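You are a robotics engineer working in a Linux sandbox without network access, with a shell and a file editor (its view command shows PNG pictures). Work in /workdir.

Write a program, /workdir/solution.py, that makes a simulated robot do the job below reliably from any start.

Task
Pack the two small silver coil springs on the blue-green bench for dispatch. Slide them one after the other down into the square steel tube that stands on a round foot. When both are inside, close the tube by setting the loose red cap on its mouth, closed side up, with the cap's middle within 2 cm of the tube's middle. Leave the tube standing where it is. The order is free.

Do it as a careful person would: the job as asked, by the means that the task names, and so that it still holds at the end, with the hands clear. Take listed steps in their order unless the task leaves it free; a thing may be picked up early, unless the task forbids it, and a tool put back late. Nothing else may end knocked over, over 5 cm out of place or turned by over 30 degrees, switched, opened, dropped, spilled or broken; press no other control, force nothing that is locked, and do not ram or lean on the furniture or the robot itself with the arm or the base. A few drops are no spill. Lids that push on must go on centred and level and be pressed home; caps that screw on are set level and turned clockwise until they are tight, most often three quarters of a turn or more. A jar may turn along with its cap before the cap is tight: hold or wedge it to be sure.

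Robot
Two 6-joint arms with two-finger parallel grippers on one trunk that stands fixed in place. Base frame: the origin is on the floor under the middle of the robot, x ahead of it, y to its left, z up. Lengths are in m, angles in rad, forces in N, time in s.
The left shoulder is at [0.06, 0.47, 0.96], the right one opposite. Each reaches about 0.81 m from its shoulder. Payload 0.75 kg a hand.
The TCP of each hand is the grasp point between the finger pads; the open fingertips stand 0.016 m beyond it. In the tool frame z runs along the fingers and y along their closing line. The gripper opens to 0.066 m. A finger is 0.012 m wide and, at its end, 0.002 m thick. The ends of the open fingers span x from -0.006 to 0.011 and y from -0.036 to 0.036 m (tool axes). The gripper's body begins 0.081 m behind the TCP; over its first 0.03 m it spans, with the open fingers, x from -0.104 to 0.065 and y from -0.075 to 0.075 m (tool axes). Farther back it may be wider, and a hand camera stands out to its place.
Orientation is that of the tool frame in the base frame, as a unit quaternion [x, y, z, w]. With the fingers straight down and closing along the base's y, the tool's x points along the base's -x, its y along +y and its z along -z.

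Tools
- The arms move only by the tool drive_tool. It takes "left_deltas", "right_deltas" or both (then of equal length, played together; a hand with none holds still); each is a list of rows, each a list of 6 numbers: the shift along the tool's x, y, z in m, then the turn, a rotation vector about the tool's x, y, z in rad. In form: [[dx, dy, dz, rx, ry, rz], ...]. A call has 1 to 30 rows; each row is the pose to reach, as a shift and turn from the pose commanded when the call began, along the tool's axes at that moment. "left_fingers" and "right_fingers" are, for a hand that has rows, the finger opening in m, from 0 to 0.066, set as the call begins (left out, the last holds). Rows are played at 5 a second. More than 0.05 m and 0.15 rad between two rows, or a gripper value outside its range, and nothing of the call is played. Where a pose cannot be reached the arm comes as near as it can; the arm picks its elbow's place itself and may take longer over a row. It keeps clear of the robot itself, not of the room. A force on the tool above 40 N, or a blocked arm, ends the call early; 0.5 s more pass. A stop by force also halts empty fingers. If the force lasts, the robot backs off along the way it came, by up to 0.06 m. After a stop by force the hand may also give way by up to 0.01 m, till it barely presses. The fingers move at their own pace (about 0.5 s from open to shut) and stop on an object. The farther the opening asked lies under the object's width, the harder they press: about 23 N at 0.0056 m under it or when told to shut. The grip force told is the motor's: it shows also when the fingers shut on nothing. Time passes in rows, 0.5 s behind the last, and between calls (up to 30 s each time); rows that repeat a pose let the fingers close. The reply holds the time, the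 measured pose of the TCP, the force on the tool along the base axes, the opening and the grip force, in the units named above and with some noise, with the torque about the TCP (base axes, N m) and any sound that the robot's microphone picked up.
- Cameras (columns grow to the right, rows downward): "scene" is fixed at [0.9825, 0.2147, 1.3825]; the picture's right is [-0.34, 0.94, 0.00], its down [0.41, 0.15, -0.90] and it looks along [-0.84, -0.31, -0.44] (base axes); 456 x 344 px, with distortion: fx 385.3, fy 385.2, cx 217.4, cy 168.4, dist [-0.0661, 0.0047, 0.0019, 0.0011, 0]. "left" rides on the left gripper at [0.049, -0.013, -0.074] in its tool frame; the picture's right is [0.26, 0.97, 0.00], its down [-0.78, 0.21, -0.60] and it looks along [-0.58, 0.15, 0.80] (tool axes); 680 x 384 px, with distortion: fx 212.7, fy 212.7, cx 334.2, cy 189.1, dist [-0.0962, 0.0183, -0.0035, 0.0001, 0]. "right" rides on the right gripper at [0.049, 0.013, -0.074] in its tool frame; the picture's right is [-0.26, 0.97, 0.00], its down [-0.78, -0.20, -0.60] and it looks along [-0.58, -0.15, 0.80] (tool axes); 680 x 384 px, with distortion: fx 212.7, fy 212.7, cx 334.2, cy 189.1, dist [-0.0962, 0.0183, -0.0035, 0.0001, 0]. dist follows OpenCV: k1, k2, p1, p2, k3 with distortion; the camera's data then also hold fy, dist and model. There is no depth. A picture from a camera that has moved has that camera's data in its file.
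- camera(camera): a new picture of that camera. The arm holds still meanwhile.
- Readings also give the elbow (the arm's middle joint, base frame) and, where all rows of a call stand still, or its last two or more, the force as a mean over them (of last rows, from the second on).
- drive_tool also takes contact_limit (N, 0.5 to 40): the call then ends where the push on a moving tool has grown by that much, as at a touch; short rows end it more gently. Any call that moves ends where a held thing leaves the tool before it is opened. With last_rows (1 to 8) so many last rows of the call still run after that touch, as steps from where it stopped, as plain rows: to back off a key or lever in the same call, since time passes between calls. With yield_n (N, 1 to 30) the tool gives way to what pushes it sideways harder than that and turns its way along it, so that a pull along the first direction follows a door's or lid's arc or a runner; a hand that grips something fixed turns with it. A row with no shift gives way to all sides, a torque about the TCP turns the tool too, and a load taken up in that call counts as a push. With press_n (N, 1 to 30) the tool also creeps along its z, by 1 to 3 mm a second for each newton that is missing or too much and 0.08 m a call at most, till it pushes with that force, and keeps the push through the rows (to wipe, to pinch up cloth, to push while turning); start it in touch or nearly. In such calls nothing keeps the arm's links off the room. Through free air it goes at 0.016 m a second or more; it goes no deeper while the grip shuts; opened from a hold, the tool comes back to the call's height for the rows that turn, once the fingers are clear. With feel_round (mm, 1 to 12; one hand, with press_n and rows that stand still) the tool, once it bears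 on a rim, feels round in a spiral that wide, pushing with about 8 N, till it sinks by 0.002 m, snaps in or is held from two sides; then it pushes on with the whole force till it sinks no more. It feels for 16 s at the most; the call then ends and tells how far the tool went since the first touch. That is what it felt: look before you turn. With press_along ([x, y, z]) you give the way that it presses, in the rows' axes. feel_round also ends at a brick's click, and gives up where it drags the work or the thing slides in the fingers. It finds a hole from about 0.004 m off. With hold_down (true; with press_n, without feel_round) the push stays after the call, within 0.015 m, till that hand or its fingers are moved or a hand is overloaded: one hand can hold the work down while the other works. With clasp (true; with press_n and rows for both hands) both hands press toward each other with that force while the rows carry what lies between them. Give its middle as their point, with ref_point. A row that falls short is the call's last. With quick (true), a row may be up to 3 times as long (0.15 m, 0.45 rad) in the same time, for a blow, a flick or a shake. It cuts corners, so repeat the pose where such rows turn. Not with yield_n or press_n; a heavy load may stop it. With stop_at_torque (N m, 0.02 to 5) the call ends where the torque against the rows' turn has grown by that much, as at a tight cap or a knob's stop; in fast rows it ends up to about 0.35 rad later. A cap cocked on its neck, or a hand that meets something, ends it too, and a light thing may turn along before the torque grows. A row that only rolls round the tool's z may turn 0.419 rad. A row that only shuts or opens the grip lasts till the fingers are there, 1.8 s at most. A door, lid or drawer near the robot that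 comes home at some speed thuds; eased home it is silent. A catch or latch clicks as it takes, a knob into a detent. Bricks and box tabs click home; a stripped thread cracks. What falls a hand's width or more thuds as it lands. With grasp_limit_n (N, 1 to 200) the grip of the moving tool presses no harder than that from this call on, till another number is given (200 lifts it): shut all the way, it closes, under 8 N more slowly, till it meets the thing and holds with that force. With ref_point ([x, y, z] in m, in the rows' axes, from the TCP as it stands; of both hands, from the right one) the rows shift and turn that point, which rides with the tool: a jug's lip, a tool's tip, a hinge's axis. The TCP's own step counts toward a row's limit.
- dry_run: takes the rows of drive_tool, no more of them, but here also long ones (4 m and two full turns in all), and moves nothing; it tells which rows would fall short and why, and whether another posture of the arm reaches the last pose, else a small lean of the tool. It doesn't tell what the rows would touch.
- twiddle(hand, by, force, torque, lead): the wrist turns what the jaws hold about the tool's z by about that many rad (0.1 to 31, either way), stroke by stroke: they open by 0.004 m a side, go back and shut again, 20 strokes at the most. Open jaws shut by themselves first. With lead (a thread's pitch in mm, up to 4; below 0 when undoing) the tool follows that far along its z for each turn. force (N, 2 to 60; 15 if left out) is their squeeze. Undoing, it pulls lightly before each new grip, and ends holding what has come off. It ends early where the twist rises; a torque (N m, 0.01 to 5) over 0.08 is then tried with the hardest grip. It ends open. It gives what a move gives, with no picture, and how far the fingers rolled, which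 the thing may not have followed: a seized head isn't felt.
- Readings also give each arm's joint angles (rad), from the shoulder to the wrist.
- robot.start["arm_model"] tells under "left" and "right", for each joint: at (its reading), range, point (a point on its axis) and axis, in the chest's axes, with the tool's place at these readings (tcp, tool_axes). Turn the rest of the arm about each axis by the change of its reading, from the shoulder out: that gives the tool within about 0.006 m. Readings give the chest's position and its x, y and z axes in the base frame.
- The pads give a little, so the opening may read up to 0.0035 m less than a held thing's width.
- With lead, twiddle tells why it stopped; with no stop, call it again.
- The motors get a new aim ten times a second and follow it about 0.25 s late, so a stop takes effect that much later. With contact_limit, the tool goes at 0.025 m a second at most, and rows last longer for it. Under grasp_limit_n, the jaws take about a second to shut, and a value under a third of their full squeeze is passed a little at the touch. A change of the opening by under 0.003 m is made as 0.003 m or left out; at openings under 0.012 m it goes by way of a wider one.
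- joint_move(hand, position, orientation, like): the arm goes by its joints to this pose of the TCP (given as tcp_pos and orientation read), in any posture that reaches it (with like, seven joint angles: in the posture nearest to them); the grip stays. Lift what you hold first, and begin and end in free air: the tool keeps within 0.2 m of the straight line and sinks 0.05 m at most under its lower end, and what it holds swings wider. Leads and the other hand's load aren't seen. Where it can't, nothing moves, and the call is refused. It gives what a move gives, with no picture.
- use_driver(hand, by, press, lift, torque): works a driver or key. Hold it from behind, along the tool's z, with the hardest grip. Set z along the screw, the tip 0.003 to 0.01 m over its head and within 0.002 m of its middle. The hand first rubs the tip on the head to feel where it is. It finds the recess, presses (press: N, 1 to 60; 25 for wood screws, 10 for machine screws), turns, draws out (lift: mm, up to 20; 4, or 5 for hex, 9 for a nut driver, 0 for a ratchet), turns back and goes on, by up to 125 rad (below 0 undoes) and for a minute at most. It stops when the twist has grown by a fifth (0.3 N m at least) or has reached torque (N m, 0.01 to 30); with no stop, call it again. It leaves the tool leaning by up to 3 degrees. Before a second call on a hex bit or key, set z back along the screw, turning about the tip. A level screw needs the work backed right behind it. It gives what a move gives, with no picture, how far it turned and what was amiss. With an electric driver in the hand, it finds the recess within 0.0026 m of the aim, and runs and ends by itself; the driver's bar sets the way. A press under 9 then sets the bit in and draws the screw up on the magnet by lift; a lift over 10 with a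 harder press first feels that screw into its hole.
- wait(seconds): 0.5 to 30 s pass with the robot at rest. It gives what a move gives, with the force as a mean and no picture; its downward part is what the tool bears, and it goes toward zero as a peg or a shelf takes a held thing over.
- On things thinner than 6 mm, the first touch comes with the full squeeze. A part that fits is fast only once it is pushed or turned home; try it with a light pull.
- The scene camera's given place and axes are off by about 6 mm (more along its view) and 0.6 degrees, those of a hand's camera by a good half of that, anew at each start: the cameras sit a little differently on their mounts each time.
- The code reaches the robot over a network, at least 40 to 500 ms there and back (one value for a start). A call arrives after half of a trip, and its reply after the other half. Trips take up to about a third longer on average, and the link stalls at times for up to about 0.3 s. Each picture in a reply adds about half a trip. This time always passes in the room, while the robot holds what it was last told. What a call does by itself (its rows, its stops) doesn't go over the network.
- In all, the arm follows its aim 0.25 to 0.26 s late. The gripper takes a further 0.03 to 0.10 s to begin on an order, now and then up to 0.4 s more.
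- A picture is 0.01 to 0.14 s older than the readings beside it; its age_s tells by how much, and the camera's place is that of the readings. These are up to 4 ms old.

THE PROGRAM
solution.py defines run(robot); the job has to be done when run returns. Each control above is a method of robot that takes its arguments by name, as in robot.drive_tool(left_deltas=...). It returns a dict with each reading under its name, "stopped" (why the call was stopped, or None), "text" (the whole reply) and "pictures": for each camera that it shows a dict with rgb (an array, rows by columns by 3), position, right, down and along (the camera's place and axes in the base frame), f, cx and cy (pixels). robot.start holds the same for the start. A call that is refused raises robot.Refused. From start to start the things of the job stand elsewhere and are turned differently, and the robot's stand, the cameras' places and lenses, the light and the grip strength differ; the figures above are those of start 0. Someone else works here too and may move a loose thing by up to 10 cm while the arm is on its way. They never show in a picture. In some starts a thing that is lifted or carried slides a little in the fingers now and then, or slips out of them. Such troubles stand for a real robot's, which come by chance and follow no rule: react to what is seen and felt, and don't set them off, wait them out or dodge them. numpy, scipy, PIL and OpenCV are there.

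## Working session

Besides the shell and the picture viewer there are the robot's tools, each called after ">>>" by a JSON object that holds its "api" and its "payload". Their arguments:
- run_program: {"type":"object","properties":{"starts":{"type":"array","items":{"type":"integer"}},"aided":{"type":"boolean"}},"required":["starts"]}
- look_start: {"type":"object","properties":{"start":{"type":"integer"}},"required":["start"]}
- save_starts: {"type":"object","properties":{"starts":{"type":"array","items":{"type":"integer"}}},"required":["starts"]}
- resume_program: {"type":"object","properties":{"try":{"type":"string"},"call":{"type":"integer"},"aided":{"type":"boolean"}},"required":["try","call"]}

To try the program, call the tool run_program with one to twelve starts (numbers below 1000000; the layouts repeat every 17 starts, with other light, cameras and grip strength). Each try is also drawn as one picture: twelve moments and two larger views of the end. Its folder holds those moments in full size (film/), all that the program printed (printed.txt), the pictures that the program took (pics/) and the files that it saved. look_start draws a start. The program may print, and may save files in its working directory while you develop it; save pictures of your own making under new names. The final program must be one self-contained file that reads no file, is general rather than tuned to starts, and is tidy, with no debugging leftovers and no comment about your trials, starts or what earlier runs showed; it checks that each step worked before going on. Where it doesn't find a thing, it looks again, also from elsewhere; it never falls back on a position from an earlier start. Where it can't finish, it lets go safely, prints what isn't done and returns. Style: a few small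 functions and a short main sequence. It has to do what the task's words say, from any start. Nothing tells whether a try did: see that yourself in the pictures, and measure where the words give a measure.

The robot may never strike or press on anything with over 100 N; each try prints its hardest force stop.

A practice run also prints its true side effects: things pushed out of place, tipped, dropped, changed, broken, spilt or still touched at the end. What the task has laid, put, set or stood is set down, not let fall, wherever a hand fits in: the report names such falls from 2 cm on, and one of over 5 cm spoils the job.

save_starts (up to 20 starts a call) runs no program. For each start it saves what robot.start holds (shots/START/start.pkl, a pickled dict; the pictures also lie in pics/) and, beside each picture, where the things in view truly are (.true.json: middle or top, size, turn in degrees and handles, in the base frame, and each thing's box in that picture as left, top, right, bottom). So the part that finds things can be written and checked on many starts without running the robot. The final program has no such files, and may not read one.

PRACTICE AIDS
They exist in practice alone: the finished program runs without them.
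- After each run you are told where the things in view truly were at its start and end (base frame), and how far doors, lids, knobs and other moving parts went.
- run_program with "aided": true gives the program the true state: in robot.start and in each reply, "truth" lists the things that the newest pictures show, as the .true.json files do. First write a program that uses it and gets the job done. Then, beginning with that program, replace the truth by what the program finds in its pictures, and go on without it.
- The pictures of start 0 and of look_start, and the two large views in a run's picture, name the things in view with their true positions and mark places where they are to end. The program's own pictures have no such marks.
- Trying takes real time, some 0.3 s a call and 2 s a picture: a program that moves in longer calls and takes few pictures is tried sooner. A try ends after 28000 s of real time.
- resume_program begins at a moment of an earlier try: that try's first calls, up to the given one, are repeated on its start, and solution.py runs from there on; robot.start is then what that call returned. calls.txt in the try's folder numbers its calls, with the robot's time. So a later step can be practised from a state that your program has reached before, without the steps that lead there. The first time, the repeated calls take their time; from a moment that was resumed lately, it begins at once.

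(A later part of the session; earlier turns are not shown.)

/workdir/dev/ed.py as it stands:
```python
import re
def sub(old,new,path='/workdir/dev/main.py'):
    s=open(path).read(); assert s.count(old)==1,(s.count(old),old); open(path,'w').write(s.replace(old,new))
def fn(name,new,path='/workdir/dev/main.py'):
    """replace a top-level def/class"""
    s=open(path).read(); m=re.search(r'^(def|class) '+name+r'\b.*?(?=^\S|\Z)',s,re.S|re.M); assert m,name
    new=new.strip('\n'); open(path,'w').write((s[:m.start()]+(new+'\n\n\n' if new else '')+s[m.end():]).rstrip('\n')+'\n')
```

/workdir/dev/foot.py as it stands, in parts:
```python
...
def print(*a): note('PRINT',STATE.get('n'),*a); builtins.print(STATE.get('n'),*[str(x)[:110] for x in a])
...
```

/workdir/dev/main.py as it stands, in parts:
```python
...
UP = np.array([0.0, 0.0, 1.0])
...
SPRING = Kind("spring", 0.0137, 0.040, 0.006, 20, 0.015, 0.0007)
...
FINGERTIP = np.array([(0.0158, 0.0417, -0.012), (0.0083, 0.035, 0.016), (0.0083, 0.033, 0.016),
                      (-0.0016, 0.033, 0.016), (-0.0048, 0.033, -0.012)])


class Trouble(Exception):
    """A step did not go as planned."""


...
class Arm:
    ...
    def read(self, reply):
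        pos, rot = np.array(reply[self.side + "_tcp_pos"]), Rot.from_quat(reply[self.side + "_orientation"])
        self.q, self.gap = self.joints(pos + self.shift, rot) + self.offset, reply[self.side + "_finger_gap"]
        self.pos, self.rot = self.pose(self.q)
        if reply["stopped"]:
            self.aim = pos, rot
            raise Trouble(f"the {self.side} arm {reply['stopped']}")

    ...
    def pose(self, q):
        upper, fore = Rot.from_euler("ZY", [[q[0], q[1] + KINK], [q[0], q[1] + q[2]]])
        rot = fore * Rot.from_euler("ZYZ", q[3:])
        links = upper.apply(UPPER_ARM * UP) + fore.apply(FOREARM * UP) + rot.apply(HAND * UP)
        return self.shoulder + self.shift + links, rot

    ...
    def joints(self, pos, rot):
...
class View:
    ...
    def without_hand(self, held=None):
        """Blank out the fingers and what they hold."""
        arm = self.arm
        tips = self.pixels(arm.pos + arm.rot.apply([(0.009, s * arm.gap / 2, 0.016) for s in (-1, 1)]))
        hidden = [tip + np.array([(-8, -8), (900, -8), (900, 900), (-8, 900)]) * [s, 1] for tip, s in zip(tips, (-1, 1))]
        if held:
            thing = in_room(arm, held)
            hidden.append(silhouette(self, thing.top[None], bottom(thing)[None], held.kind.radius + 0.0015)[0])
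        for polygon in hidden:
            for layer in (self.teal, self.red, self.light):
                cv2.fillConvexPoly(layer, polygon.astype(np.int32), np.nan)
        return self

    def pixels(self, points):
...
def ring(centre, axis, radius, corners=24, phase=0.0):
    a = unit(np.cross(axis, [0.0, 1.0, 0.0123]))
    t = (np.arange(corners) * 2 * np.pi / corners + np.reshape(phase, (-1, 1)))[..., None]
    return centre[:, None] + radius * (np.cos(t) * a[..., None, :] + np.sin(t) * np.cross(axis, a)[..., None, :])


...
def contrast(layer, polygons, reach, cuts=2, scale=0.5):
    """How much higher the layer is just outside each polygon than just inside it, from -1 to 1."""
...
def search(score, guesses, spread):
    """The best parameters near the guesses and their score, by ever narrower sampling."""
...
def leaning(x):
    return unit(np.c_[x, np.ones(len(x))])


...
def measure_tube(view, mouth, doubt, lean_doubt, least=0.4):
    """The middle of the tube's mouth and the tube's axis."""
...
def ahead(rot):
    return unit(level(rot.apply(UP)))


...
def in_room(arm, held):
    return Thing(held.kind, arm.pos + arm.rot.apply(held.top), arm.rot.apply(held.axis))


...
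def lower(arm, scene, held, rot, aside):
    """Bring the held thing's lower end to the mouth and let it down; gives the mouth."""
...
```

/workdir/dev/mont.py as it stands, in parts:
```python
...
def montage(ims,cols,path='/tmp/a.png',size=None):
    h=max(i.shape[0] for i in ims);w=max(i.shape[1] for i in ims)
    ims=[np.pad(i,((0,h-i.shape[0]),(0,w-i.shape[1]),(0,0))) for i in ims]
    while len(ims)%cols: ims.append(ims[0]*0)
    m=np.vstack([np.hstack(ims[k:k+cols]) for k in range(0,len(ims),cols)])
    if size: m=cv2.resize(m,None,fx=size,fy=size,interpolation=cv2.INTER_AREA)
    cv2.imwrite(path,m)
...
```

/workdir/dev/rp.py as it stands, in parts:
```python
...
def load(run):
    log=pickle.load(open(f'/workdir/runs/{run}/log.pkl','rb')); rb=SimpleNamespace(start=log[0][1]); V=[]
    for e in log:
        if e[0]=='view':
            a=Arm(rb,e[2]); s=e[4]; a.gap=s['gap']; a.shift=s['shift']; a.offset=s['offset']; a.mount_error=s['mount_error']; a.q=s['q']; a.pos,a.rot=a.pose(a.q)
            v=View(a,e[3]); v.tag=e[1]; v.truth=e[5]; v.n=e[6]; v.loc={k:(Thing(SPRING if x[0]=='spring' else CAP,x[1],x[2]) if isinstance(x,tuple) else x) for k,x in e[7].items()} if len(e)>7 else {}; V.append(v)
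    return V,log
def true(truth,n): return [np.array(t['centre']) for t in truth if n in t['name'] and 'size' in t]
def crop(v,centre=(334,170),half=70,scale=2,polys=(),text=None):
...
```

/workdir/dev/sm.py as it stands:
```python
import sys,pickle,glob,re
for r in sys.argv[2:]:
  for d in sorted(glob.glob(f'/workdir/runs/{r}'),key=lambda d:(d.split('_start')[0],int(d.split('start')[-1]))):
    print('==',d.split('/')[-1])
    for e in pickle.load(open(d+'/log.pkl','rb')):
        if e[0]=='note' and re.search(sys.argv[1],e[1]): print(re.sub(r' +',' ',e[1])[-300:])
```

```bash
cd /workdir; python3 dev/sm.py 'TRUE|PRINT|plan' '010_start114' '010_start3' '010_start6' '010_start11[2358]'; python3 dev/sm.py 'fit' '010_start114' | head -24; sed -n 44,62p runs/010_start114/calls.txt | cut -c1-160
```

```text
== 010_start114
plan spring right pitch 38 q5 -2.65 stretch 0.553 gap 38
 TRUE lower spring [ 0. -1. 27.] tilt 2
 TRUE lower spring [0. 0. 0.] tilt 2
 TRUE check_placed spring [ 1. 2. -0.] tilt 3
PRINT 58 Looking again: the tube's open mouth is not where it was expected
PRINT 68 Looking again: the tube was not found
PRINT 75 Looking again: the tube was not found
PRINT 82 Looking again: the tube was not found
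PRINT 83 Not done: spring, spring, cap
== 010_start3
plan spring right pitch 35 q5 -2.62 stretch 0.527 gap 39
 TRUE lower spring [ 0. 0. 27.] tilt 2
 TRUE lower spring [1. 1. 3.] tilt 4
 TRUE check_placed spring [ 0. -2. -86.] tilt 0
plan spring right pitch 38 q5 -2.64 stretch 0.559 gap 38
 TRUE lower spring [ 0. -1. 25.] tilt 1
 TRUE lower spring [1. 1. 2.] tilt 3
 TRUE check_placed spring [ -1. -2. -86.] tilt 0
 TRUE check_placed spring [ -2. 2. -46.] tilt 0
plan cap left pitch 41 q5 2.36 stretch 0.480 gap 23
 TRUE lower lid [ 0. 1. 16.] tilt 4
 TRUE lower lid [ 1. 0. 11.] tilt 1
 TRUE check_placed spring [ -1. -2. -86.] tilt 0
 TRUE check_placed spring [ -2. 2. -46.] tilt 0
 TRUE check_placed lid [ 1. 0. 11.] tilt 0
PRINT 122 Done.
== 010_start6
plan spring left pitch 38 q5 1.69 stretch 0.296 gap 38
 TRUE lower spring [ 1. -1. 25.] tilt 2
 TRUE lower spring [ 1. -2. 2.] tilt 2
 TRUE check_placed spring [ 0. -1. -86.] tilt 0
plan spring left pitch 38 q5 2.58 stretch 0.546 gap 27
 TRUE lower spring [ 2. 0. 25.] tilt 2
 TRUE lower spring [ 4. -3. 20.] tilt 2
PRINT 83 Trying again: the spring has met the rim
 TRUE lower spring [ 0. -1. 22.] tilt 2
 TRUE lower spring [ 2. -3. 19.] tilt 5
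PRINT 94 Trying again: the spring has met the rim
 TRUE lower spring [ 0. -2. 25.] tilt 2
 TRUE lower spring [ 2. -4. 19.] tilt 4
PRINT 106 Trying again: the spring has met the rim
 TRUE lower spring [ 1. 0. 22.] tilt 1
 TRUE lower spring [ 2. -2. 4.] tilt 1
 TRUE check_placed spring [ 0. 2. -86.] tilt 0
 TRUE check_placed spring [ 0. 2. -46.] tilt 0
plan cap left pitch 38 q5 2.41 stretch 0.484 gap 28
 TRUE lower lid [ 0. 0. 19.] tilt 1
 TRUE lower lid [ 1. -1. 11.] tilt 0
 TRUE check_placed spring [ 0. 2. -86.] tilt 0
 TRUE check_placed spring [ 0. 2. -46.] tilt 0
 TRUE check_placed lid [ 1. -1. 11.] tilt 0
PRINT 154 Done.
== 010_start112
plan spring left pitch 35 q5 -2.40 stretch 0.409 gap 39
 TRUE lower spring [ 1. 0. 26.] tilt 2
 TRUE lower spring [ 2. -1. 0.] tilt 1
 TRUE check_placed spring [ 0. -1. -86.] tilt 0
plan spring left pitch 38 q5 -2.23 stretch 0.555 gap 34
 TRUE lower spring [ 0. 1. 27.] tilt 3
 TRUE lower spring [1. 0. 2.] tilt 1
 TRUE check_placed spring [ -2. 0. -86.] tilt 0
 TRUE check_placed spring [ 1. 2. -46.] tilt 0
plan cap left pitch 35 q5 2.49 stretch 0.461 gap 29
 TRUE lower lid [ 0. 0. 20.] tilt 2
 TRUE lower lid [ 0. -2. 12.] tilt 2
 TRUE check_placed spring [ -2. 0. -86.] tilt 0
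 TRUE check_placed spring [ 1. 2. -46.] tilt 0
 TRUE check_placed lid [ 0. -2. 11.] tilt 0
PRINT 119 Done.
== 010_start113
plan spring left pitch 35 q5 2.12 stretch 0.305 gap 33
 TRUE lower spring [ 0. 0. 24.] tilt 0
 TRUE lower spring [ 1. -1. 1.] tilt 2
 TRUE check_placed spring [ -2. 1. -86.] tilt 0
plan spring left pitch 35 q5 -2.65 stretch 0.538 gap 34
 TRUE lower spring [-1. -2. 22.] tilt 3
 TRUE lower spring [-2. 5. 9.] tilt 37
PRINT 80 Trying again: the spring has met the rim
PRINT 84 Trying again: the spring is not where it was expected
PRINT 86 Trying again: the spring is not where it was expected
PRINT 88 Trying again: the spring is not where it was expected
PRINT 90 Trying again: the spring is not where it was expected
PRINT 92 Trying again: the spring is not where it was expected
PRINT 94 Looking again: the spring is not where it was expected
plan spring left pitch 35 q5 2.62 stretch 0.523 gap 34
PRINT 130 Looking again: the spring is not where it was expected
plan spring left pitch 35 q5 2.63 stretch 0.525 gap 34
PRINT 162 Looking again: the spring is not where it was expected
plan spring left pitch 35 q5 2.62 stretch 0.525 gap 34
PRINT 194 Looking again: the spring is not where it was expected
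PRINT 197 Not done: spring, cap
== 010_start115
plan spring right pitch 35 q5 -2.54 stretch 0.477 gap 39
 TRUE lower spring [ 0. 0. 24.] tilt 2
 TRUE lower spring [0. 1. 2.] tilt 2
 TRUE check_placed spring [ 0. -1. -86.] tilt 0
plan spring right pitch 38 q5 -2.02 stretch 0.560 gap 38
 TRUE lower spring [-1. 0. 26.] tilt 3
 TRUE lower spring [1. 1. 1.] tilt 4
 TRUE check_placed spring [ -1. -2. -86.] tilt 0
 TRUE check_placed spring [ -2. 0. -46.] tilt 0
plan cap left pitch 41 q5 2.45 stretch 0.473 gap 26
 TRUE lower lid [-2. 0. 18.] tilt 2
 TRUE lower lid [-2. 0. 11.] tilt 0
 TRUE check_placed spring [ -1. -2. -86.] tilt 0
 TRUE check_placed spring [ -2. 0. -46.] tilt 0
 TRUE check_placed lid [-2. -1. 11.] tilt 0
PRINT 125 Done.
== 010_start118
plan spring right pitch 35 q5 -2.69 stretch 0.557 gap 39
 TRUE lower spring [ 0. -1. 26.] tilt 1
 TRUE lower spring [0. 0. 2.] tilt 3
 TRUE check_placed spring [ 1. 2. -86.] tilt 0
plan spring right pitch 35 q5 -2.63 stretch 0.519 gap 39
 TRUE lower spring [-1. 0. 26.] tilt 2
 TRUE lower spring [-1. 2. 0.] tilt 3
 TRUE check_placed spring [ 0. -2. -86.] tilt 0
 TRUE check_placed spring [ -1. 2. -46.] tilt 0
plan cap left pitch 38 q5 2.51 stretch 0.486 gap 28
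 TRUE lower lid [-1. 0. 20.] tilt 2
 TRUE lower lid [-1. 0. 12.] tilt 0
 TRUE check_placed spring [ 0. -2. -86.] tilt 0
 TRUE check_placed spring [ -1. 2. -46.] tilt 0
 TRUE check_placed lid [-1. 1. 11.] tilt 0
PRINT 121 Done.
== 010_start114
 fit 8 find_tube measure_tube 0.99 [417.1 -67.9 950.1] [-8.1 -1.1 0.3]
 fit 10 sight_tube measure_tube 1.10 [416.3 -69.3 956.1] [82.1 0.7 -0.3]
 fit 12 sight_tube measure_tube 0.93 [419.4 -68.8 959.1] [81.1 0. 0.1]
 fit 23 sight_tube measure_tube 0.98 [428.8 -50.1 968.1] [78.7 -0.2 -1.7]
 fit 25 sight_tube measure_tube 0.86 [428.6 -51.7 968.9] [78.8 -0.3 -0.6]
 fit 31 pick measure_fingertips 0.77 [ 7.1 2.1 -11.6] []
 fit 31 pick measure 1.03 [384.1 125.6 887.5] [-0. -3.8]
 fit 33 pick measure 1.14 [382.3 126.7 887.6] [ 0.6 -2.2]
 fit 35 pick measure 1.11 [381.1 127.9 885.7] [-0.4 0.5]
 fit 37 pick measure 1.06 [380. 128.6 886.4] [-0.7 -0. ]
 fit 45 measure_held measure 1.10 [ 380.5 -17.5 1052.8] [-1.7 0.2]
 fit 47 sight_tube measure_tube 1.02 [426.9 -64.5 967.8] [-11.3 -2.4 1.2]
 fit 49 sight_tube measure_tube 0.59 [424.2 -62.2 965.8] [-11.2 -0. 0. ]
 fit 58 check_placed measure_tube 0.35 [427.1 -55.4 964.4] [-10.9 -1.9 -1.6]
 fit 68 find_tube measure_tube 0.01 [414.5 195.3 970. ] [50.1 0.2 -0. ]
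 fit 68 find_tube measure_tube 0.31 [493.1 229.1 968.6] [-41.3 0.4 -1. ]
 fit 68 find_tube measure_tube 0.17 [473.1 203.6 969.1] [12.3 -1.2 -2. ]
 fit 68 find_tube measure_tube -0.00 [267.4 327.8 970. ] [12.9 0. 0. ]
 fit 68 find_tube measure_tube 0.07 [269.8 339.7 969.8] [20.7 -0.1 -0.4]
 fit 68 find_tube measure_tube 0.30 [277.5 322.9 967.9] [64.8 2.8 -3.6]
 fit 68 find_tube measure_tube 0.34 [271.3 78.8 970. ] [40.3 -1.6 -1.5]
 fit 68 find_tube measure_tube 0.29 [296. 38. 965.4] [46.7 6.7 0.3]
 fit 68 find_tube measure_tube 0.20 [272.1 105.8 971.7] [44.7 -2.8 -1. ]
44 70.8 s drive_tool
45 71.0 s camera
46 73.5 s drive_tool
47 73.7 s camera
48 76.2 s drive_tool
49 76.5 s camera
50 78.9 s drive_tool
51 80.2 s drive_tool
52 80.3 s camera
53 82.5 s drive_tool
54 82.7 s camera
55 89.6 s drive_tool
56 91.5 s drive_tool
57 98.2 s drive_tool
58 98.5 s camera
59 100.1 s drive_tool
60 101.8 s drive_tool
61 103.5 s drive_tool
62 105.4 s joint_move
```

View /workdir/runs/010_start114/film.png

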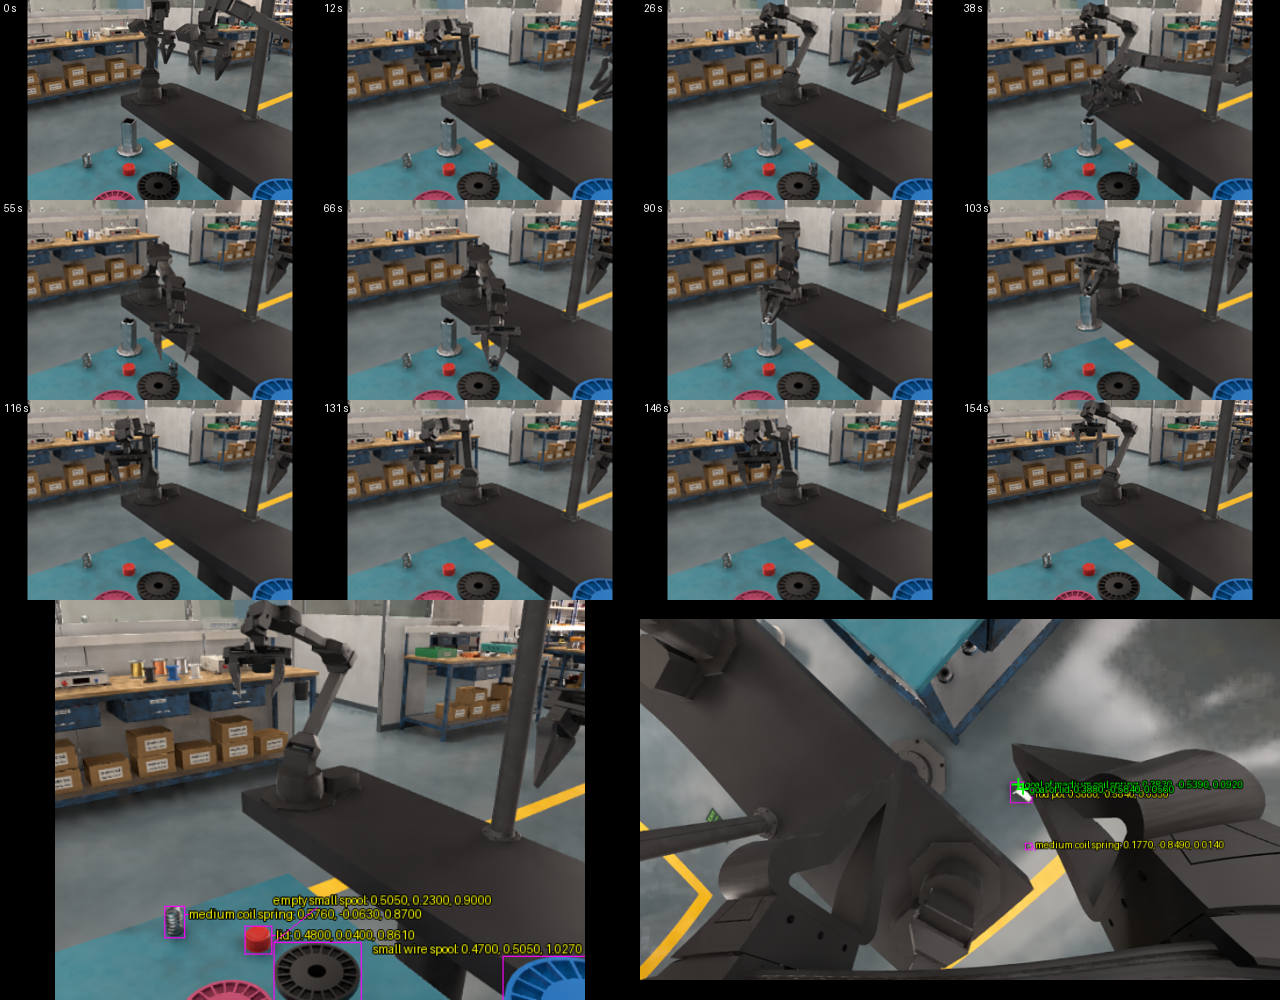

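```bash
cd /workdir/dev; cat > calls.py <<'E'
import sys,pickle,numpy as np
def calls(run):
    log=pickle.load(open(f'/workdir/runs/{run}/log.pkl','rb')); n=0; out={}
    for e in log:
        if e[0]=='call': n+=1; out[n]=e
        if e[0]=='view': n+=1; assert n==e[6]
    return out
if __name__=='__main__':
    C=calls(sys.argv[1]); np.set_printoptions(precision=1,suppress=True,linewidth=200)
    for n in range(int(sys.argv[2]),int(sys.argv[3])+1):
        if n not in C: continue
        _,name,kw,r=C[n]; s=kw.get('hand') or ('left' if 'left_deltas' in kw else 'right')
        print(n,name[:5],s[0],'t %.1f'%r['t'],'rows',len(kw.get(s+'_deltas',[])),kw.get(s+'_fingers',''),np.array(r[s+'_tcp_pos'])*1000,'F',np.array(r[s+'_force']),'gap %.1f'%(1000*r[s+'_finger_gap']),r[s+'_grip_force'],(r['stopped'] or '')[:40],[l for l in r['text'].split('\n') if 'sound' in l.lower()])
E
python3 calls.py 010_start114 50 62; cat > h2.py <<'E'
from rp import *
V,log=load(sys.argv[1]); ns=eval(sys.argv[2])
montage([crop(v,(334,170),int(sys.argv[3]) if len(sys.argv)>3 else 80,2) for v in V if v.n in ns],4)
E
python3 h2.py 010_start114 '[49,52,54,58]'
```

```text
50 drive r t 78.9 rows 6  [ 421.2  -73.2 1002.2] F [-5.6 -8.3 -5.6] gap 26.9 18.4  []
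51 drive r t 80.2 rows 3  [ 422.7  -71.8 1004.2] F [6.1 8.9 3.4] gap 26.9 18.5  []
53 drive r t 82.5 rows 7  [423.3 -70.1 978. ] F [-3.4 -4.7 -4.8] gap 26.9 18.6  []
55 drive r t 89.6 rows 2 0.0434 [423.5 -70.2 978.1] F [-0.8 -0.9  0.6] gap 27.8 0.0  []
56 drive r t 91.5 rows 6  [ 423.7  -70.  1007.8] F [ 6.   8.  -2.6] gap 27.8 0.1  []
57 drive r t 98.2 rows 2 0.066 [ 422.8  -70.4 1005.3] F [ 0.1  0.  -2.1] gap 27.8 0.1  []
59 drive r t 100.1 rows 2 0.066 [ 422.8  -70.4 1004.9] F [-0.1 -0.7 -2.7] gap 27.8 0.1  []
60 drive r t 101.8 rows 5  [ 421.1  -71.7 1027. ] F [ 1.1  0.  -7.5] gap 27.8 0.1  []
61 drive r t 103.5 rows 5  [ 420.4  -71.6 1075.6] F [ 5.9  7.  -1.4] gap 27.8 0.0  []
62 joint r t 105.4 rows 0  [ 262.1 -344.7 1166.6] F [4.9 6.5 7.4] gap 65.8 0.0  []
```

View /tmp/a.png

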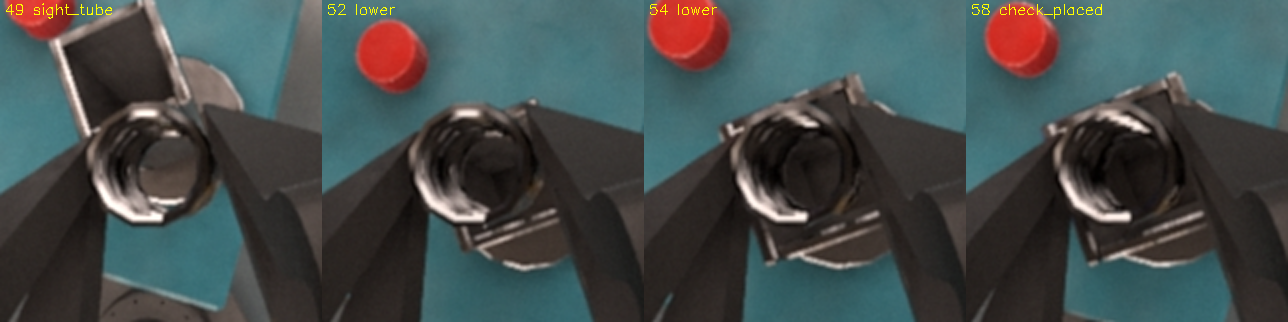

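```bash
cd /workdir/dev; cat > h3.py <<'E'
from rp import *
import os
rows=[]
for d in sorted(sum([glob.glob('/workdir/runs/'+g) for g in sys.argv[1:]],[])):
    r=os.path.basename(d); V,log=load(r)
    for i,v in enumerate(V):
        if v.tag=='lower' and v.loc['held'].kind is SPRING and V[i-1].tag!='lower':
            s='%s %3d %s'%(r[9:],v.n,v.arm.side[0]); row=[]
            for w in (v,V[i+1]):
                a=w.arm; f=ahead(a.rot); B=np.array([f,np.cross(UP,f),UP]); h=in_room(a,w.loc['held']); m=w.loc['mouth']
                pred=B@(h.top-0.02*h.axis-m)*1000
                if not true(w.truth,'pot'): break
                tm=true(w.truth,'pot')[0]+0.06*UP; sp=[p for p in true(w.truth,'spring') if np.linalg.norm(p-tm)<0.04]
                if not sp: break
                tr=B@(sp[0]-tm)*1000
                s+=' | pred %5.1f %5.1f %5.1f err %5.1f %5.1f %5.1f'%(*pred,*(tr-pred))+' lean %4.1f %4.1f'%tuple(np.degrees(B@h.axis)[:2]); row+=[*pred,*(tr-pred)]
            tip=(a.pos+a.rot.apply([-0.004,0,0.016])-m)[2]*1000
            print(s,'tip %.1f'%tip,'pitch %.0f'%np.degrees(np.arccos(-a.rot.apply(UP)[2])))
            if len(row)==12: rows.append(row+[a.sign])
R=np.array(rows); print(R.mean(0),R.std(0))
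for s in (-1,1): print(s,R[R[:,-1]==s].mean(0),R[R[:,-1]==s].std(0))
E
python3 h3.py '010_*'
```

```text
111  50 l | pred  -0.2   0.4  29.6 err   0.2  -0.4  -2.6 lean -1.5  0.7 | pred   1.4  -0.3   3.6 err   0.1  -1.1  -2.6 lean  1.0  0.1 tip 2.0 pitch 33
111  80 r | pred   0.1  -0.3  28.0 err  -0.1   0.3  -8.0 lean -1.1 -0.6 | pred   0.7   0.9   5.1 err  -0.2  -0.1  -8.1 lean  1.2  0.7 tip 6.9 pitch 36
112  50 l | pred  -0.8   0.2  28.8 err   1.1   0.8  -2.8 lean -1.0 -0.2 | pred   0.7   1.0   3.9 err   0.7   0.7  -3.9 lean  1.3  0.3 tip 0.6 pitch 34
112  81 l | pred  -0.3  -0.0  31.7 err  -0.6   0.2  -4.7 lean -1.9 -0.3 | pred   1.0   0.7   7.0 err  -0.9   0.3  -5.0 lean  0.2  0.5 tip 4.3 pitch 37
113  48 l | pred   0.1  -0.3  26.7 err  -0.1   0.3  -2.7 lean -0.4  0.3 | pred   1.5  -0.4   3.7 err  -0.1   0.2  -2.7 lean  1.7 -0.9 tip 1.2 pitch 33
113  78 l | pred  -0.2  -0.3  29.4 err   2.1  -0.9  -7.4 lean -1.0 -0.6 | pred   1.8   2.3  15.0 err  -7.0  -3.7  -6.0 lean  0.1  0.0 tip 13.3 pitch 35
114  52 r | pred  -0.3   0.1  29.9 err  -0.1  -1.0  -2.9 lean -1.7 -0.4 | pred   0.6   1.1   3.4 err  -0.6  -1.1  -3.4 lean  0.9  0.6 tip -1.2 pitch 36
115  53 r | pred  -0.0   0.3  28.5 err   0.0  -0.3  -4.5 lean -0.6 -0.3 | pred   0.0   0.8   6.8 err   0.3   0.1  -4.8 lean  1.8  1.4 tip 1.6 pitch 34
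115  87 r | pred  -0.6   0.5  30.6 err  -0.3  -0.1  -4.6 lean -1.0 -0.3 | pred   1.0   0.8   5.5 err   0.3  -0.2  -4.5 lean  1.5  1.6 tip 4.1 pitch 36
116  48 l | pred  -0.4   0.4  27.7 err   0.4  -0.4  -2.7 lean -1.0  0.5 | pred   1.0   0.4   3.7 err   0.4  -0.6  -2.7 lean  1.3 -0.8 tip 2.8 pitch 34
116  78 r | pred  -0.1   0.2  30.3 err   1.1  -0.0  -6.3 lean -1.2  0.3 | pred   1.4   0.1   7.1 err   0.6   0.1  -6.1 lean  1.0 -1.1 tip 4.7 pitch 36
117  50 l | pred  -0.4   0.3  32.2 err  -1.7   0.5  -2.2 lean -1.3  0.6 | pred   1.3  -0.8   1.9 err  -1.3   0.8  -2.9 lean  1.2 -0.7 tip 0.1 pitch 34
117  80 r | pred  -0.6  -0.2  30.0 err   0.6   0.2  -3.0 lean -0.9 -1.2 | pred   0.7  -0.3   4.2 err   0.1  -0.2  -3.2 lean  1.6  0.5 tip 3.1 pitch 33
118  53 r | pred  -0.4  -0.5  27.8 err  -0.1  -0.4  -1.8 lean -0.7 -0.6 | pred   0.5   0.1   3.9 err  -0.5  -0.1  -1.9 lean  1.8  1.3 tip -1.6 pitch 32
118  82 r | pred  -0.3   0.0  28.9 err  -0.6   0.5  -2.9 lean -1.0 -0.6 | pred  -0.2   1.8   3.4 err   0.2   0.4  -3.4 lean  1.7  1.4 tip 2.2 pitch 33
3  51 r | pred  -0.3   0.0  29.8 err   0.3  -0.0  -2.8 lean -0.6 -0.3 | pred   0.9   0.4   5.4 err   0.4   0.1  -2.4 lean  1.8  1.4 tip -0.5 pitch 30
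3  84 r | pred  -0.8  -0.3  28.6 err   0.3  -0.5  -3.6 lean -0.9 -0.2 | pred   0.3   0.9   5.4 err   1.0  -0.5  -3.4 lean  1.3  1.2 tip -0.1 pitch 36
4  50 r | pred  -0.2  -0.2  28.5 err   0.2   0.2  -7.5 lean -1.3 -0.8 | pred   1.0   0.4   5.2 err  -0.0  -0.7  -7.2 lean  0.8  0.5 tip 3.9 pitch 36
4  79 l | pred  -0.7   0.2  29.1 err   1.6  -0.6  -6.1 lean -1.0 -0.4 | pred  -0.2  -0.8   1.9 err   1.6  -0.9  -5.9 lean  1.0  0.4 tip 3.9 pitch 49
6  52 l | pred   0.3   0.2  30.2 err   1.1  -0.3  -5.2 lean -0.9 -0.1 | pred   0.3   0.3   6.9 err   1.8  -1.1  -4.9 lean  1.2 -0.8 tip 4.0 pitch 36
6  81 l | pred   0.0   0.4  29.4 err   1.5   0.9  -4.4 lean -1.1 -0.2 | pred   2.8   0.4  24.7 err   2.2  -0.1  -4.7 lean -1.1 -0.4 tip 20.1 pitch 39
6  92 l | pred  -0.1  -0.2  27.9 err   0.8  -0.5  -5.9 lean -0.8  0.3 | pred   2.1   0.1  24.8 err   1.4  -1.0  -5.8 lean -0.8  0.1 tip 19.9 pitch 38
6 104 l | pred   0.6  -0.6  30.1 err   0.7  -0.9  -5.1 lean -1.0  0.3 | pred   3.4  -1.3  24.8 err   0.7  -0.5  -5.8 lean -1.0  0.0 tip 19.4 pitch 34
6 117 l | pred  -0.5   0.7  27.4 err   1.3  -0.1  -5.4 lean -0.8  0.3 | pred   1.2   0.2   9.5 err   1.6  -0.6  -5.5 lean  0.6 -0.5 tip 4.6 pitch 29
8  49 l | pred  -0.8   0.1  30.0 err  -0.4   1.5  -2.0 lean -1.1  0.7 | pred  -0.5  -1.4   2.8 err  -0.4   0.9  -1.8 lean  1.5 -0.3 tip 5.6 pitch 33
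8  86 r | pred  -2.1  -0.4  31.8 err   4.0   0.9  -7.8 lean -3.1  1.5 | pred   0.8  -2.9  18.8 err  -1.3   0.7  -9.8 lean -2.2  1.1 tip 11.8 pitch 46
[-0.3  0.  29.3  0.5 -0.  -4.4  1.   0.2  8.   0.  -0.3 -4.6  0.1] [0.5 0.3 1.3 1.1 0.6 1.9 0.9 1.  7.1 1.7 0.9 1.9 1. ]
-1 [-0.5 -0.1 29.4  0.4 -0.  -4.6  0.6  0.4  6.2  0.  -0.1 -4.9 -1. ] [0.5 0.3 1.2 1.2 0.5 2.1 0.4 1.1 4.  0.6 0.5 2.3 0. ]
1 [-0.2  0.1 29.3  0.6  0.  -4.2  1.3  0.   9.6  0.1 -0.5 -4.3  1. ] [0.4 0.4 1.5 1.  0.7 1.6 1.  0.9 8.6 2.2 1.1 1.4 0. ]
```

```bash
cd /workdir/dev; cat > h4.py <<'E'
from rp import *
import os
ims=[]
for d in sorted(sum([glob.glob('/workdir/runs/'+g) for g in sys.argv[1:]],[])):
    r=os.path.basename(d); V,log=load(r)
    for i,v in enumerate(V):
        if v.tag=='lower' and v.loc['held'].kind is SPRING and V[i-1].tag!='lower':
            mh,s1,s2=V[i-3:i]; a=v.arm; h=in_room(a,v.loc['held']); m=v.loc['mouth']
            tm=true(v.truth,'pot')[0]+0.06*UP; sp=[p for p in true(v.truth,'spring') if np.linalg.norm(p-tm)<0.04]
            err=((sp[0]-tm)-(h.top-0.02*h.axis-m))[2]*1000
            m1,ax1=measure_tube(s1.without_hand(s1.loc['held']),m,0.005,0.03)
            m2,ax2=measure_tube(s2.without_hand(s2.loc['held']),m,0.003,0.005)
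            print(r[9:],v.n,a.side[0],'err %.1f'%err,'mouth z %.1f %.1f'%(m1[2]*1000-970,m2[2]*1000-970),'spring z err %.1f'%(1000*(h.top-0.02*h.axis-sp[0])[2]),'held pick',mh.loc['held'].top*1000,'meas',v.loc['held'].top*1000)
            if abs(err)>6 or len(ims)<4:
                for s,mm in((s1,m1),(s2,m2)): ims.append(crop(s,s.pixels(mm[None])[0],55,2,text='%s %d %.1f'%(r[9:],s.n,err)))
montage(ims,6)
E
python3 h4.py '010_*'
```

```text
111 50 l err -2.6 mouth z 1.8 0.9 spring z err 3.7 held pick [ 5.4 -0.9 -2.8] meas [ 5.4  0.4 -3.7]
111 80 r err -8.0 mouth z 2.6 0.7 spring z err 8.8 held pick [ 5.  -0.2 -2.6] meas [ 2.9 -0.  -1.5]
112 50 l err -2.8 mouth z -0.2 -2.4 spring z err 0.8 held pick [ 6.8  1.2 -3.3] meas [ 7.1  0.3 -4.6]
112 81 l err -4.7 mouth z -3.2 -3.2 spring z err 0.9 held pick [ 6.2  0.4 -4.5] meas [ 6.2  0.2 -4.8]
113 48 l err -2.7 mouth z -0.3 -0.0 spring z err 2.6 held pick [ 5.9  1.4 -4.2] meas [ 6.3  0.5 -4.2]
113 78 l err -7.4 mouth z -3.5 -4.6 spring z err 2.9 held pick [ 5.6  0.  -3.3] meas [ 6.1  1.  -3.5]
114 52 r err -2.9 mouth z -2.4 -4.2 spring z err -1.3 held pick [ 7.6  0.1 -4.8] meas [ 8.1 -1.2 -5.6]
115 53 r err -4.5 mouth z -4.1 -3.4 spring z err 1.2 held pick [ 8.3 -0.1 -5.2] meas [ 8.8 -0.7 -5.8]
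115 87 r err -4.6 mouth z -5.4 -4.2 spring z err 0.2 held pick [ 5.   1.1 -3.2] meas [ 5.4  0.1 -3.6]
116 48 l err -2.7 mouth z -0.0 0.9 spring z err 3.5 held pick [ 3.7 -0.2 -2.5] meas [ 5.1  0.2 -3. ]
116 78 r err -6.3 mouth z -2.2 -2.1 spring z err 4.3 held pick [ 7.8  0.9 -2.5] meas [ 7.3 -0.5 -3.5]
117 50 l err -2.2 mouth z 0.7 0.6 spring z err 2.7 held pick [ 6.1 -0.7 -3. ] meas [ 6.7  1.1 -3.1]
117 80 r err -3.0 mouth z 2.2 1.3 spring z err 4.1 held pick [ 4.7 -0.4 -3.1] meas [ 4.7 -0.5 -3.5]
118 53 r err -1.8 mouth z 2.5 1.1 spring z err 2.9 held pick [ 7.6 -0.2 -5. ] meas [ 8.5 -0.4 -6.3]
118 82 r err -2.9 mouth z 0.8 0.1 spring z err 3.0 held pick [ 6.2  0.6 -1.9] meas [ 6.7 -0.4 -2.3]
3 51 r err -2.8 mouth z 0.8 -4.0 spring z err -1.0 held pick [ 8.9 -0.5 -5.2] meas [ 9.  -0.4 -6.5]
3 84 r err -3.6 mouth z -5.2 -3.8 spring z err -0.4 held pick [ 8.6 -0.6 -3.4] meas [ 9.3 -0.4 -5.9]
4 50 r err -7.5 mouth z 2.8 0.7 spring z err 8.3 held pick [ 7.2 -0.4 -3.7] meas [ 6.1  0.1 -3.1]
4 79 l err -6.1 mouth z -3.4 -3.0 spring z err 2.9 held pick [ 6.8 -1.1 -1.3] meas [ 5.7  0.  -0.2]
6 52 l err -5.2 mouth z -2.0 -2.7 spring z err 2.5 held pick [ 6.9 -0.8 -3.8] meas [ 7.5  0.7 -4. ]
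6 81 l err -4.4 mouth z -4.0 -1.8 spring z err 2.5 held pick [ 8.8 -0.6 -4.5] meas [ 9.3  0.3 -4.9]
6 92 l err -5.9 mouth z -2.2 -2.9 spring z err 2.8 held pick [ 9.3  0.3 -4.9] meas [ 9.2 -0.2 -5.3]
6 104 l err -5.1 mouth z -4.2 -2.3 spring z err 2.5 held pick [ 9.2 -0.2 -5.3] meas [ 8.6 -0.1 -6.2]
6 117 l err -5.4 mouth z -3.1 -3.2 spring z err 2.1 held pick [ 8.6 -0.1 -6.2] meas [ 6.7 -0.6 -6.5]
8 49 l err -2.0 mouth z 1.9 0.2 spring z err 2.5 held pick [ 6.   0.2 -4.4] meas [ 2.5  0.2 -0.3]
8 86 r err -7.8 mouth z -3.9 -0.7 spring z err 5.1 held pick [ 9.1  0.8 -4.9] meas [10.4 -0.7 -7.8]
```

View /tmp/a.png

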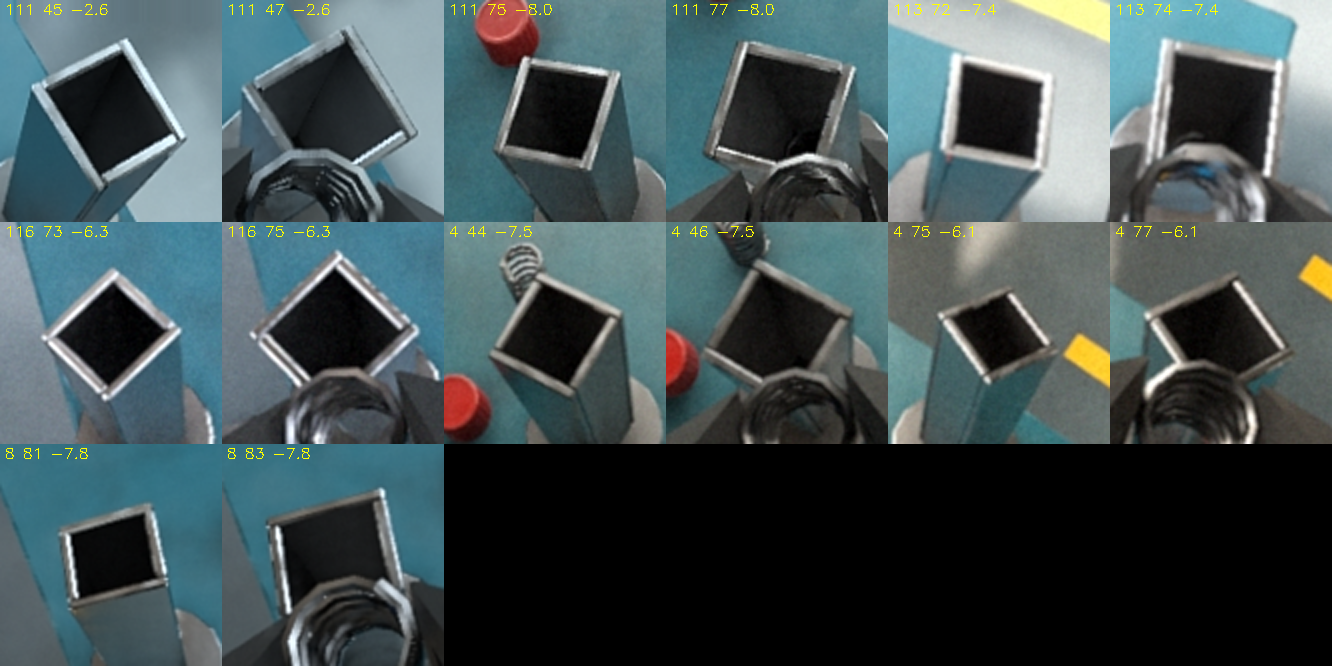

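```bash
cd /workdir/dev; cat > /tmp/e.py <<'E'
import sys; sys.path.insert(0,'/workdir/dev')
from ed import *
sub('''        tips = self.pixels(arm.pos + arm.rot.apply([(0.009, s * arm.gap / 2, 0.016) for s in (-1, 1)]))
        hidden = [tip + np.array([(-8, -8), (900, -8), (900, 900), (-8, 900)]) * [s, 1] for tip, s in zip(tips, (-1, 1))]
''','''        hidden = [self.pixels(arm.pos + arm.rot.apply((FINGER + [0, arm.gap / 2, 0]) * [1, s, 1])) for s in (-1, 1)]
''')
sub('''cv2.fillConvexPoly(layer, polygon.astype(np.int32), np.nan)''','''cv2.fillConvexPoly(layer, cv2.convexHull(polygon.round().astype(np.int32)), np.nan)''')
sub('''

class Trouble''','''FINGER = np.array([(0.010, -0.001, 0.017), (-0.003, -0.001, 0.017), (-0.012, -0.001, -0.06),
                   (0.0, 0.06, -0.065), (0.025, 0.06, -0.04), (0.02, 0.01, -0.012)])


class Trouble''')
sub("(-0.0048, 0.033, -0.012)])FINGER","(-0.0048, 0.033, -0.012)])\nFINGER") if "(-0.0048, 0.033, -0.012)])FINGER" in open('/workdir/dev/main.py').read() else None
E
python3 /tmp/e.py; cat > h5.py <<'E'
from rp import *
ims=[]
for r,ns in [('010_start6',(4,6,81,92)),('010_start113',(78,)),('010_start8',(86,)),('010_start111',(50,80))]:
    V,log=load(r)
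    for v in V:
        if v.n in ns:
            v.without_hand(v.loc.get('held')); im=v.picture['rgb'].copy(); k=np.isnan(v.teal); im[k]=im[k]*0.6+np.array([0,60,0]); v.picture=dict(v.picture,rgb=im)
            ims.append(crop(v,(334,180),70,2) if v.tag=='lower' else np.ascontiguousarray(im[:,:,::-1]))
a=[i for i in ims if i.shape[1]>400]; b=[i for i in ims if i.shape[1]<400]
montage(b,6,'/tmp/b.png'); montage(a,2,'/tmp/c.png'); montage([cv2.imread('/tmp/b.png'),cv2.imread('/tmp/c.png')],1)
E
python3 h5.py
```

```text
(no output)
```

View /tmp/a.png

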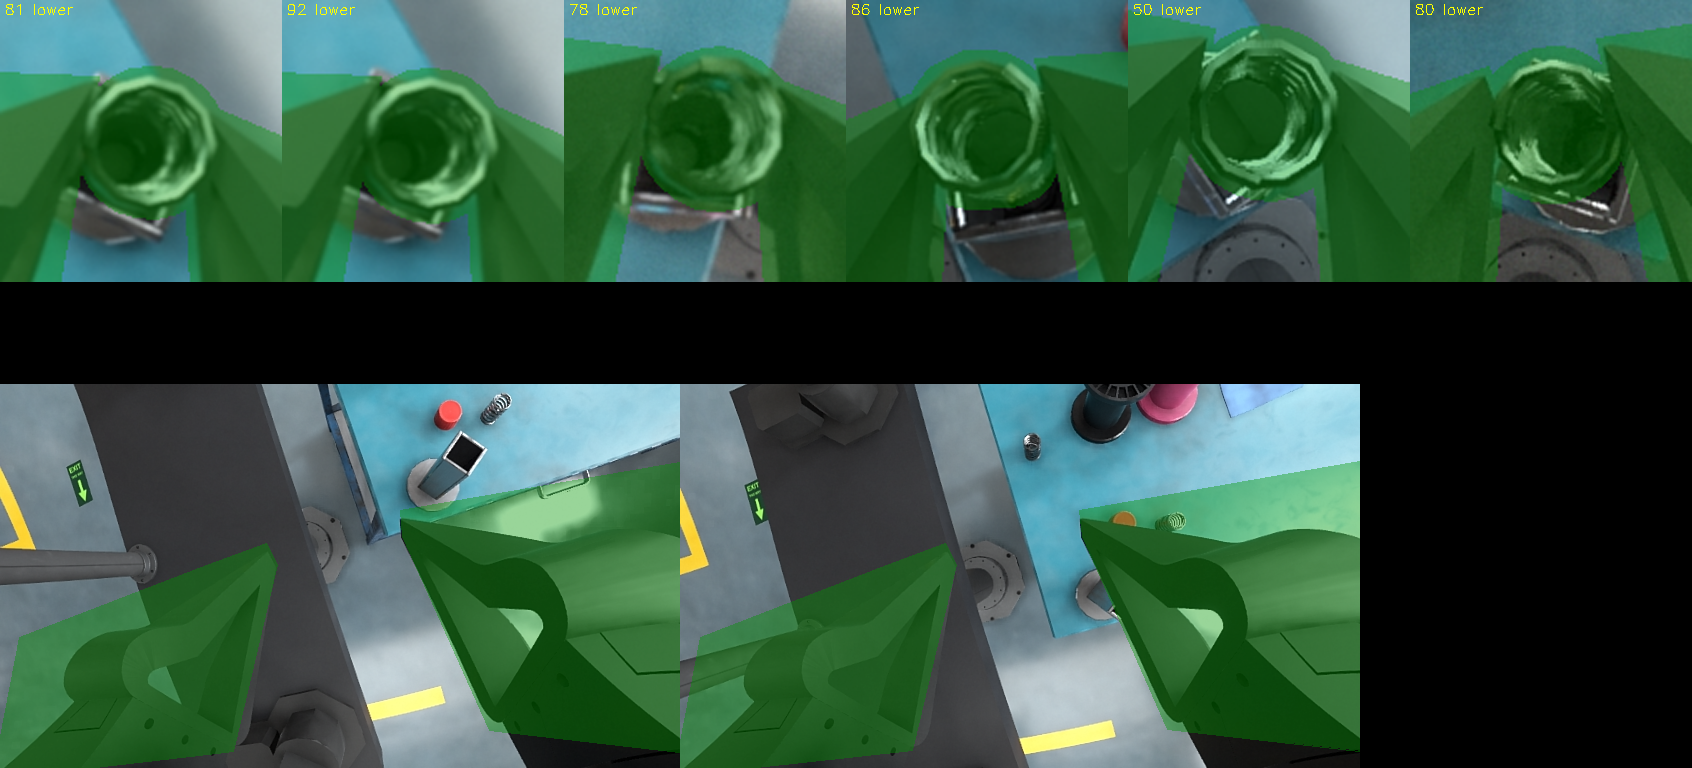

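```bash
cd /workdir/dev; python3 - <<'E'
from ed import *
sub("(0.0, 0.06, -0.065), (0.025, 0.06, -0.04), (0.02, 0.01, -0.012)])","(0.0, 0.08, -0.07), (0.02, 0.06, -0.05), (0.018, 0.01, -0.012)])")
E
cat > h6.py <<'E'
from rp import *
import os,copy
def cases(globs):
  for d in sorted(sum([glob.glob('/workdir/runs/'+g) for g in globs],[])):
    r=os.path.basename(d); V,log=load(r)
    for i,v in enumerate(V):
        if v.tag=='lower' and v.loc['held'].kind is SPRING and V[i-1].tag!='lower':
            tm=true(v.truth,'pot')[0]+0.06*UP; sp=[p for p in true(v.truth,'spring') if np.linalg.norm(p-tm)<0.04]
            off=sp[0]-tm
            w=V[i+1]   # second truth, if it went in freely
            yield SimpleNamespace(name=f'{r[9:]}/{v.n}{v.arm.side[0]}',mh=V[i-3],s1=V[i-2],s2=V[i-1],v=v,off=off,held=v.loc['held'],mouth=v.loc['mouth'])
def err(c,mouth=None,held=None):
    # mouth measured in s2's calibration -> hover's
    a=c.v.arm; h=in_room(a,held or c.held)
    if mouth is None: mouth=c.mouth
    else:
        p0,r0=c.s2.arm.pose(c.s2.read_joints+c.s2.arm.offset); p1,r1=a.pose(c.s2.arm.joints(p0,r0)-c.s2.arm.offset+a.offset)
        mouth=p1+(r1*r0.inv()).apply(mouth-p0)
    f=ahead(a.rot); B=np.array([f,np.cross(UP,f),UP])
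    return B@(c.off-(h.top-0.02*h.axis-mouth))*1000
def tube(view,mouth,gamma,scale,wo,wf,half=0.016,last=1.0):
    spread=np.array([0.003,0.003,0.004,0.3,0.005,0.005])
    g=cv2.GaussianBlur(view.picture['rgb'].astype(np.float32),(0,0),0.6).sum(2)/765; L=g**gamma+0*view.teal
    def score(x,reach):
        axis=leaning(x[:,4:]); reach=max(reach,last)
        inner,outer=(view.pixels(ring(x[:,:3],axis,h*2**0.5,4,x[:,3])) for h in (half,0.020))
        foot=view.pixels(ring(x[:,:3]-0.118*axis,axis,0.0445))
        return contrast(L,inner,reach,10,scale)+wo*contrast(view.teal,outer,reach,10)+wf*contrast(view.teal,foot,reach)-0.005*np.square((x-np.r_[mouth,0,0,0])/spread)[:,[2,4,5]].sum(1)*[0.2]
    return search(score,[np.r_[mouth,y,0,0] for y in np.arange(4)*np.pi/8],spread)[0][:3]
if __name__=='__main__':
    C=list(cases(['010_*']))
    for c in C: c.s2.without_hand(c.held)
    E=np.array([err(c) for c in C]); np.set_printoptions(precision=2); print('as run',E.mean(0),E.std(0))
    for p in [(0.5,0.4,0.3,0.5),(1,0.4,0.3,0.5),(1,0.4,0,0),(1,1,0.1,0.1),(1,0.2,0.3,0.5),(1,0.4,1,0.5),(1,0.4,0.6,0),(1.5,0.4,0.3,0.3)]:
        E=np.array([err(c,tube(c.s2,c.mouth,*p)) for c in C]); print(p,E.mean(0),E.std(0),np.round(E[:,2]).astype(int),flush=True)
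E
time python3 h6.py
```

```text
as run [ 0.51 -0.01 -4.42] [1.06 0.6  1.89]
(0.5, 0.4, 0.3, 0.5) [ 0.27  0.02 -4.01] [0.9  0.55 1.67] [-3 -8 -1 -4 -3 -6 -3 -4 -4 -3 -6 -2 -3 -1 -2 -3 -3 -7 -5 -5 -4 -5 -5 -4 -3 -6]
(1, 0.4, 0.3, 0.5) [-0.15  0.03 -2.72] [0.77 0.6  1.42] [-2 -7 -1 -2 -2 -4 -2 -4 -3 -2 -5 -2 -2 -1 -1 -2 -2 -6 -3 -3 -2 -4 -2 -3 -3 -4]
(1, 0.4, 0, 0) [-0.01  0.05 -2.9 ] [0.85 0.61 1.7 ] [-2 -7 -1 -2 -2 -6 -3 -5 -3 -1 -6 -2 -2  0 -1 -2 -2 -6 -4 -3 -1 -3 -2 -3 -3 -4]
(1, 1, 0.1, 0.1) [-0.03  0.02 -2.98] [0.78 0.59 1.52] [-2 -7 -1 -2 -2 -5 -2 -4 -3 -2 -5 -2 -3 -1 -2 -2 -2 -6 -3 -3 -2 -4 -3 -3 -3 -4]
(1, 0.2, 0.3, 0.5) [-0.16  0.05 -2.61] [0.85 0.62 1.8 ] [-2 -7  0 -3 -1 -5 -1 -3 -3 -2 -5 -2 -1  0 -1 -1 -1 -6 -3 -3 -2 -3 -2 -5 -2 -4]
(1, 0.4, 1, 0.5) [-0.25  0.04 -2.58] [0.76 0.59 1.49] [-2 -7 -1 -2 -1 -3 -1 -3 -2 -2 -4 -2 -2 -1 -1 -2 -2 -7 -2 -3 -2 -4 -3 -2 -2 -4]
(1, 0.4, 0.6, 0) [-0.17  0.03 -2.71] [0.74 0.59 1.53] [-2 -7 -1 -2 -2 -4 -1 -3 -3 -2 -4 -2 -2 -1 -1 -2 -2 -7 -3 -3 -2 -4 -2 -2 -3 -4]
(1.5, 0.4, 0.3, 0.3) [-0.42  0.07 -1.8 ] [0.78 0.7  1.55] [-1 -7  0  0 -1 -3 -1 -3 -2 -1 -4 -1 -2  0 -1 -1 -1 -5 -2 -1 -1 -2 -1 -1 -2 -4]
real	0m57.408s
user	0m56.120s
sys	0m1.218s
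```

```bash
cd /workdir/dev; cat > h7.py <<'E'
from h6 import *
C=list(cases(['010_*'])); ims=[]
for c in C:
    if c.name in('111/80r','4/50r','111/50l','8/86r','116/78r','117/50l','8/49l','113/78l','118/53r','6/92l'):
        v=c.mh; h=in_room(v.arm,c.held)
        polys=[v.pixels(ring((h.top-d*h.axis)[None],h.axis,r)) for d,r in((0.0025,0.0137),(0.0375,0.0103))]
        ims.append(crop(v,v.pixels(h.top[None])[0],48,3,polys,c.name))
montage(ims,5)
E
python3 h7.py
```

```text
(no output)
```

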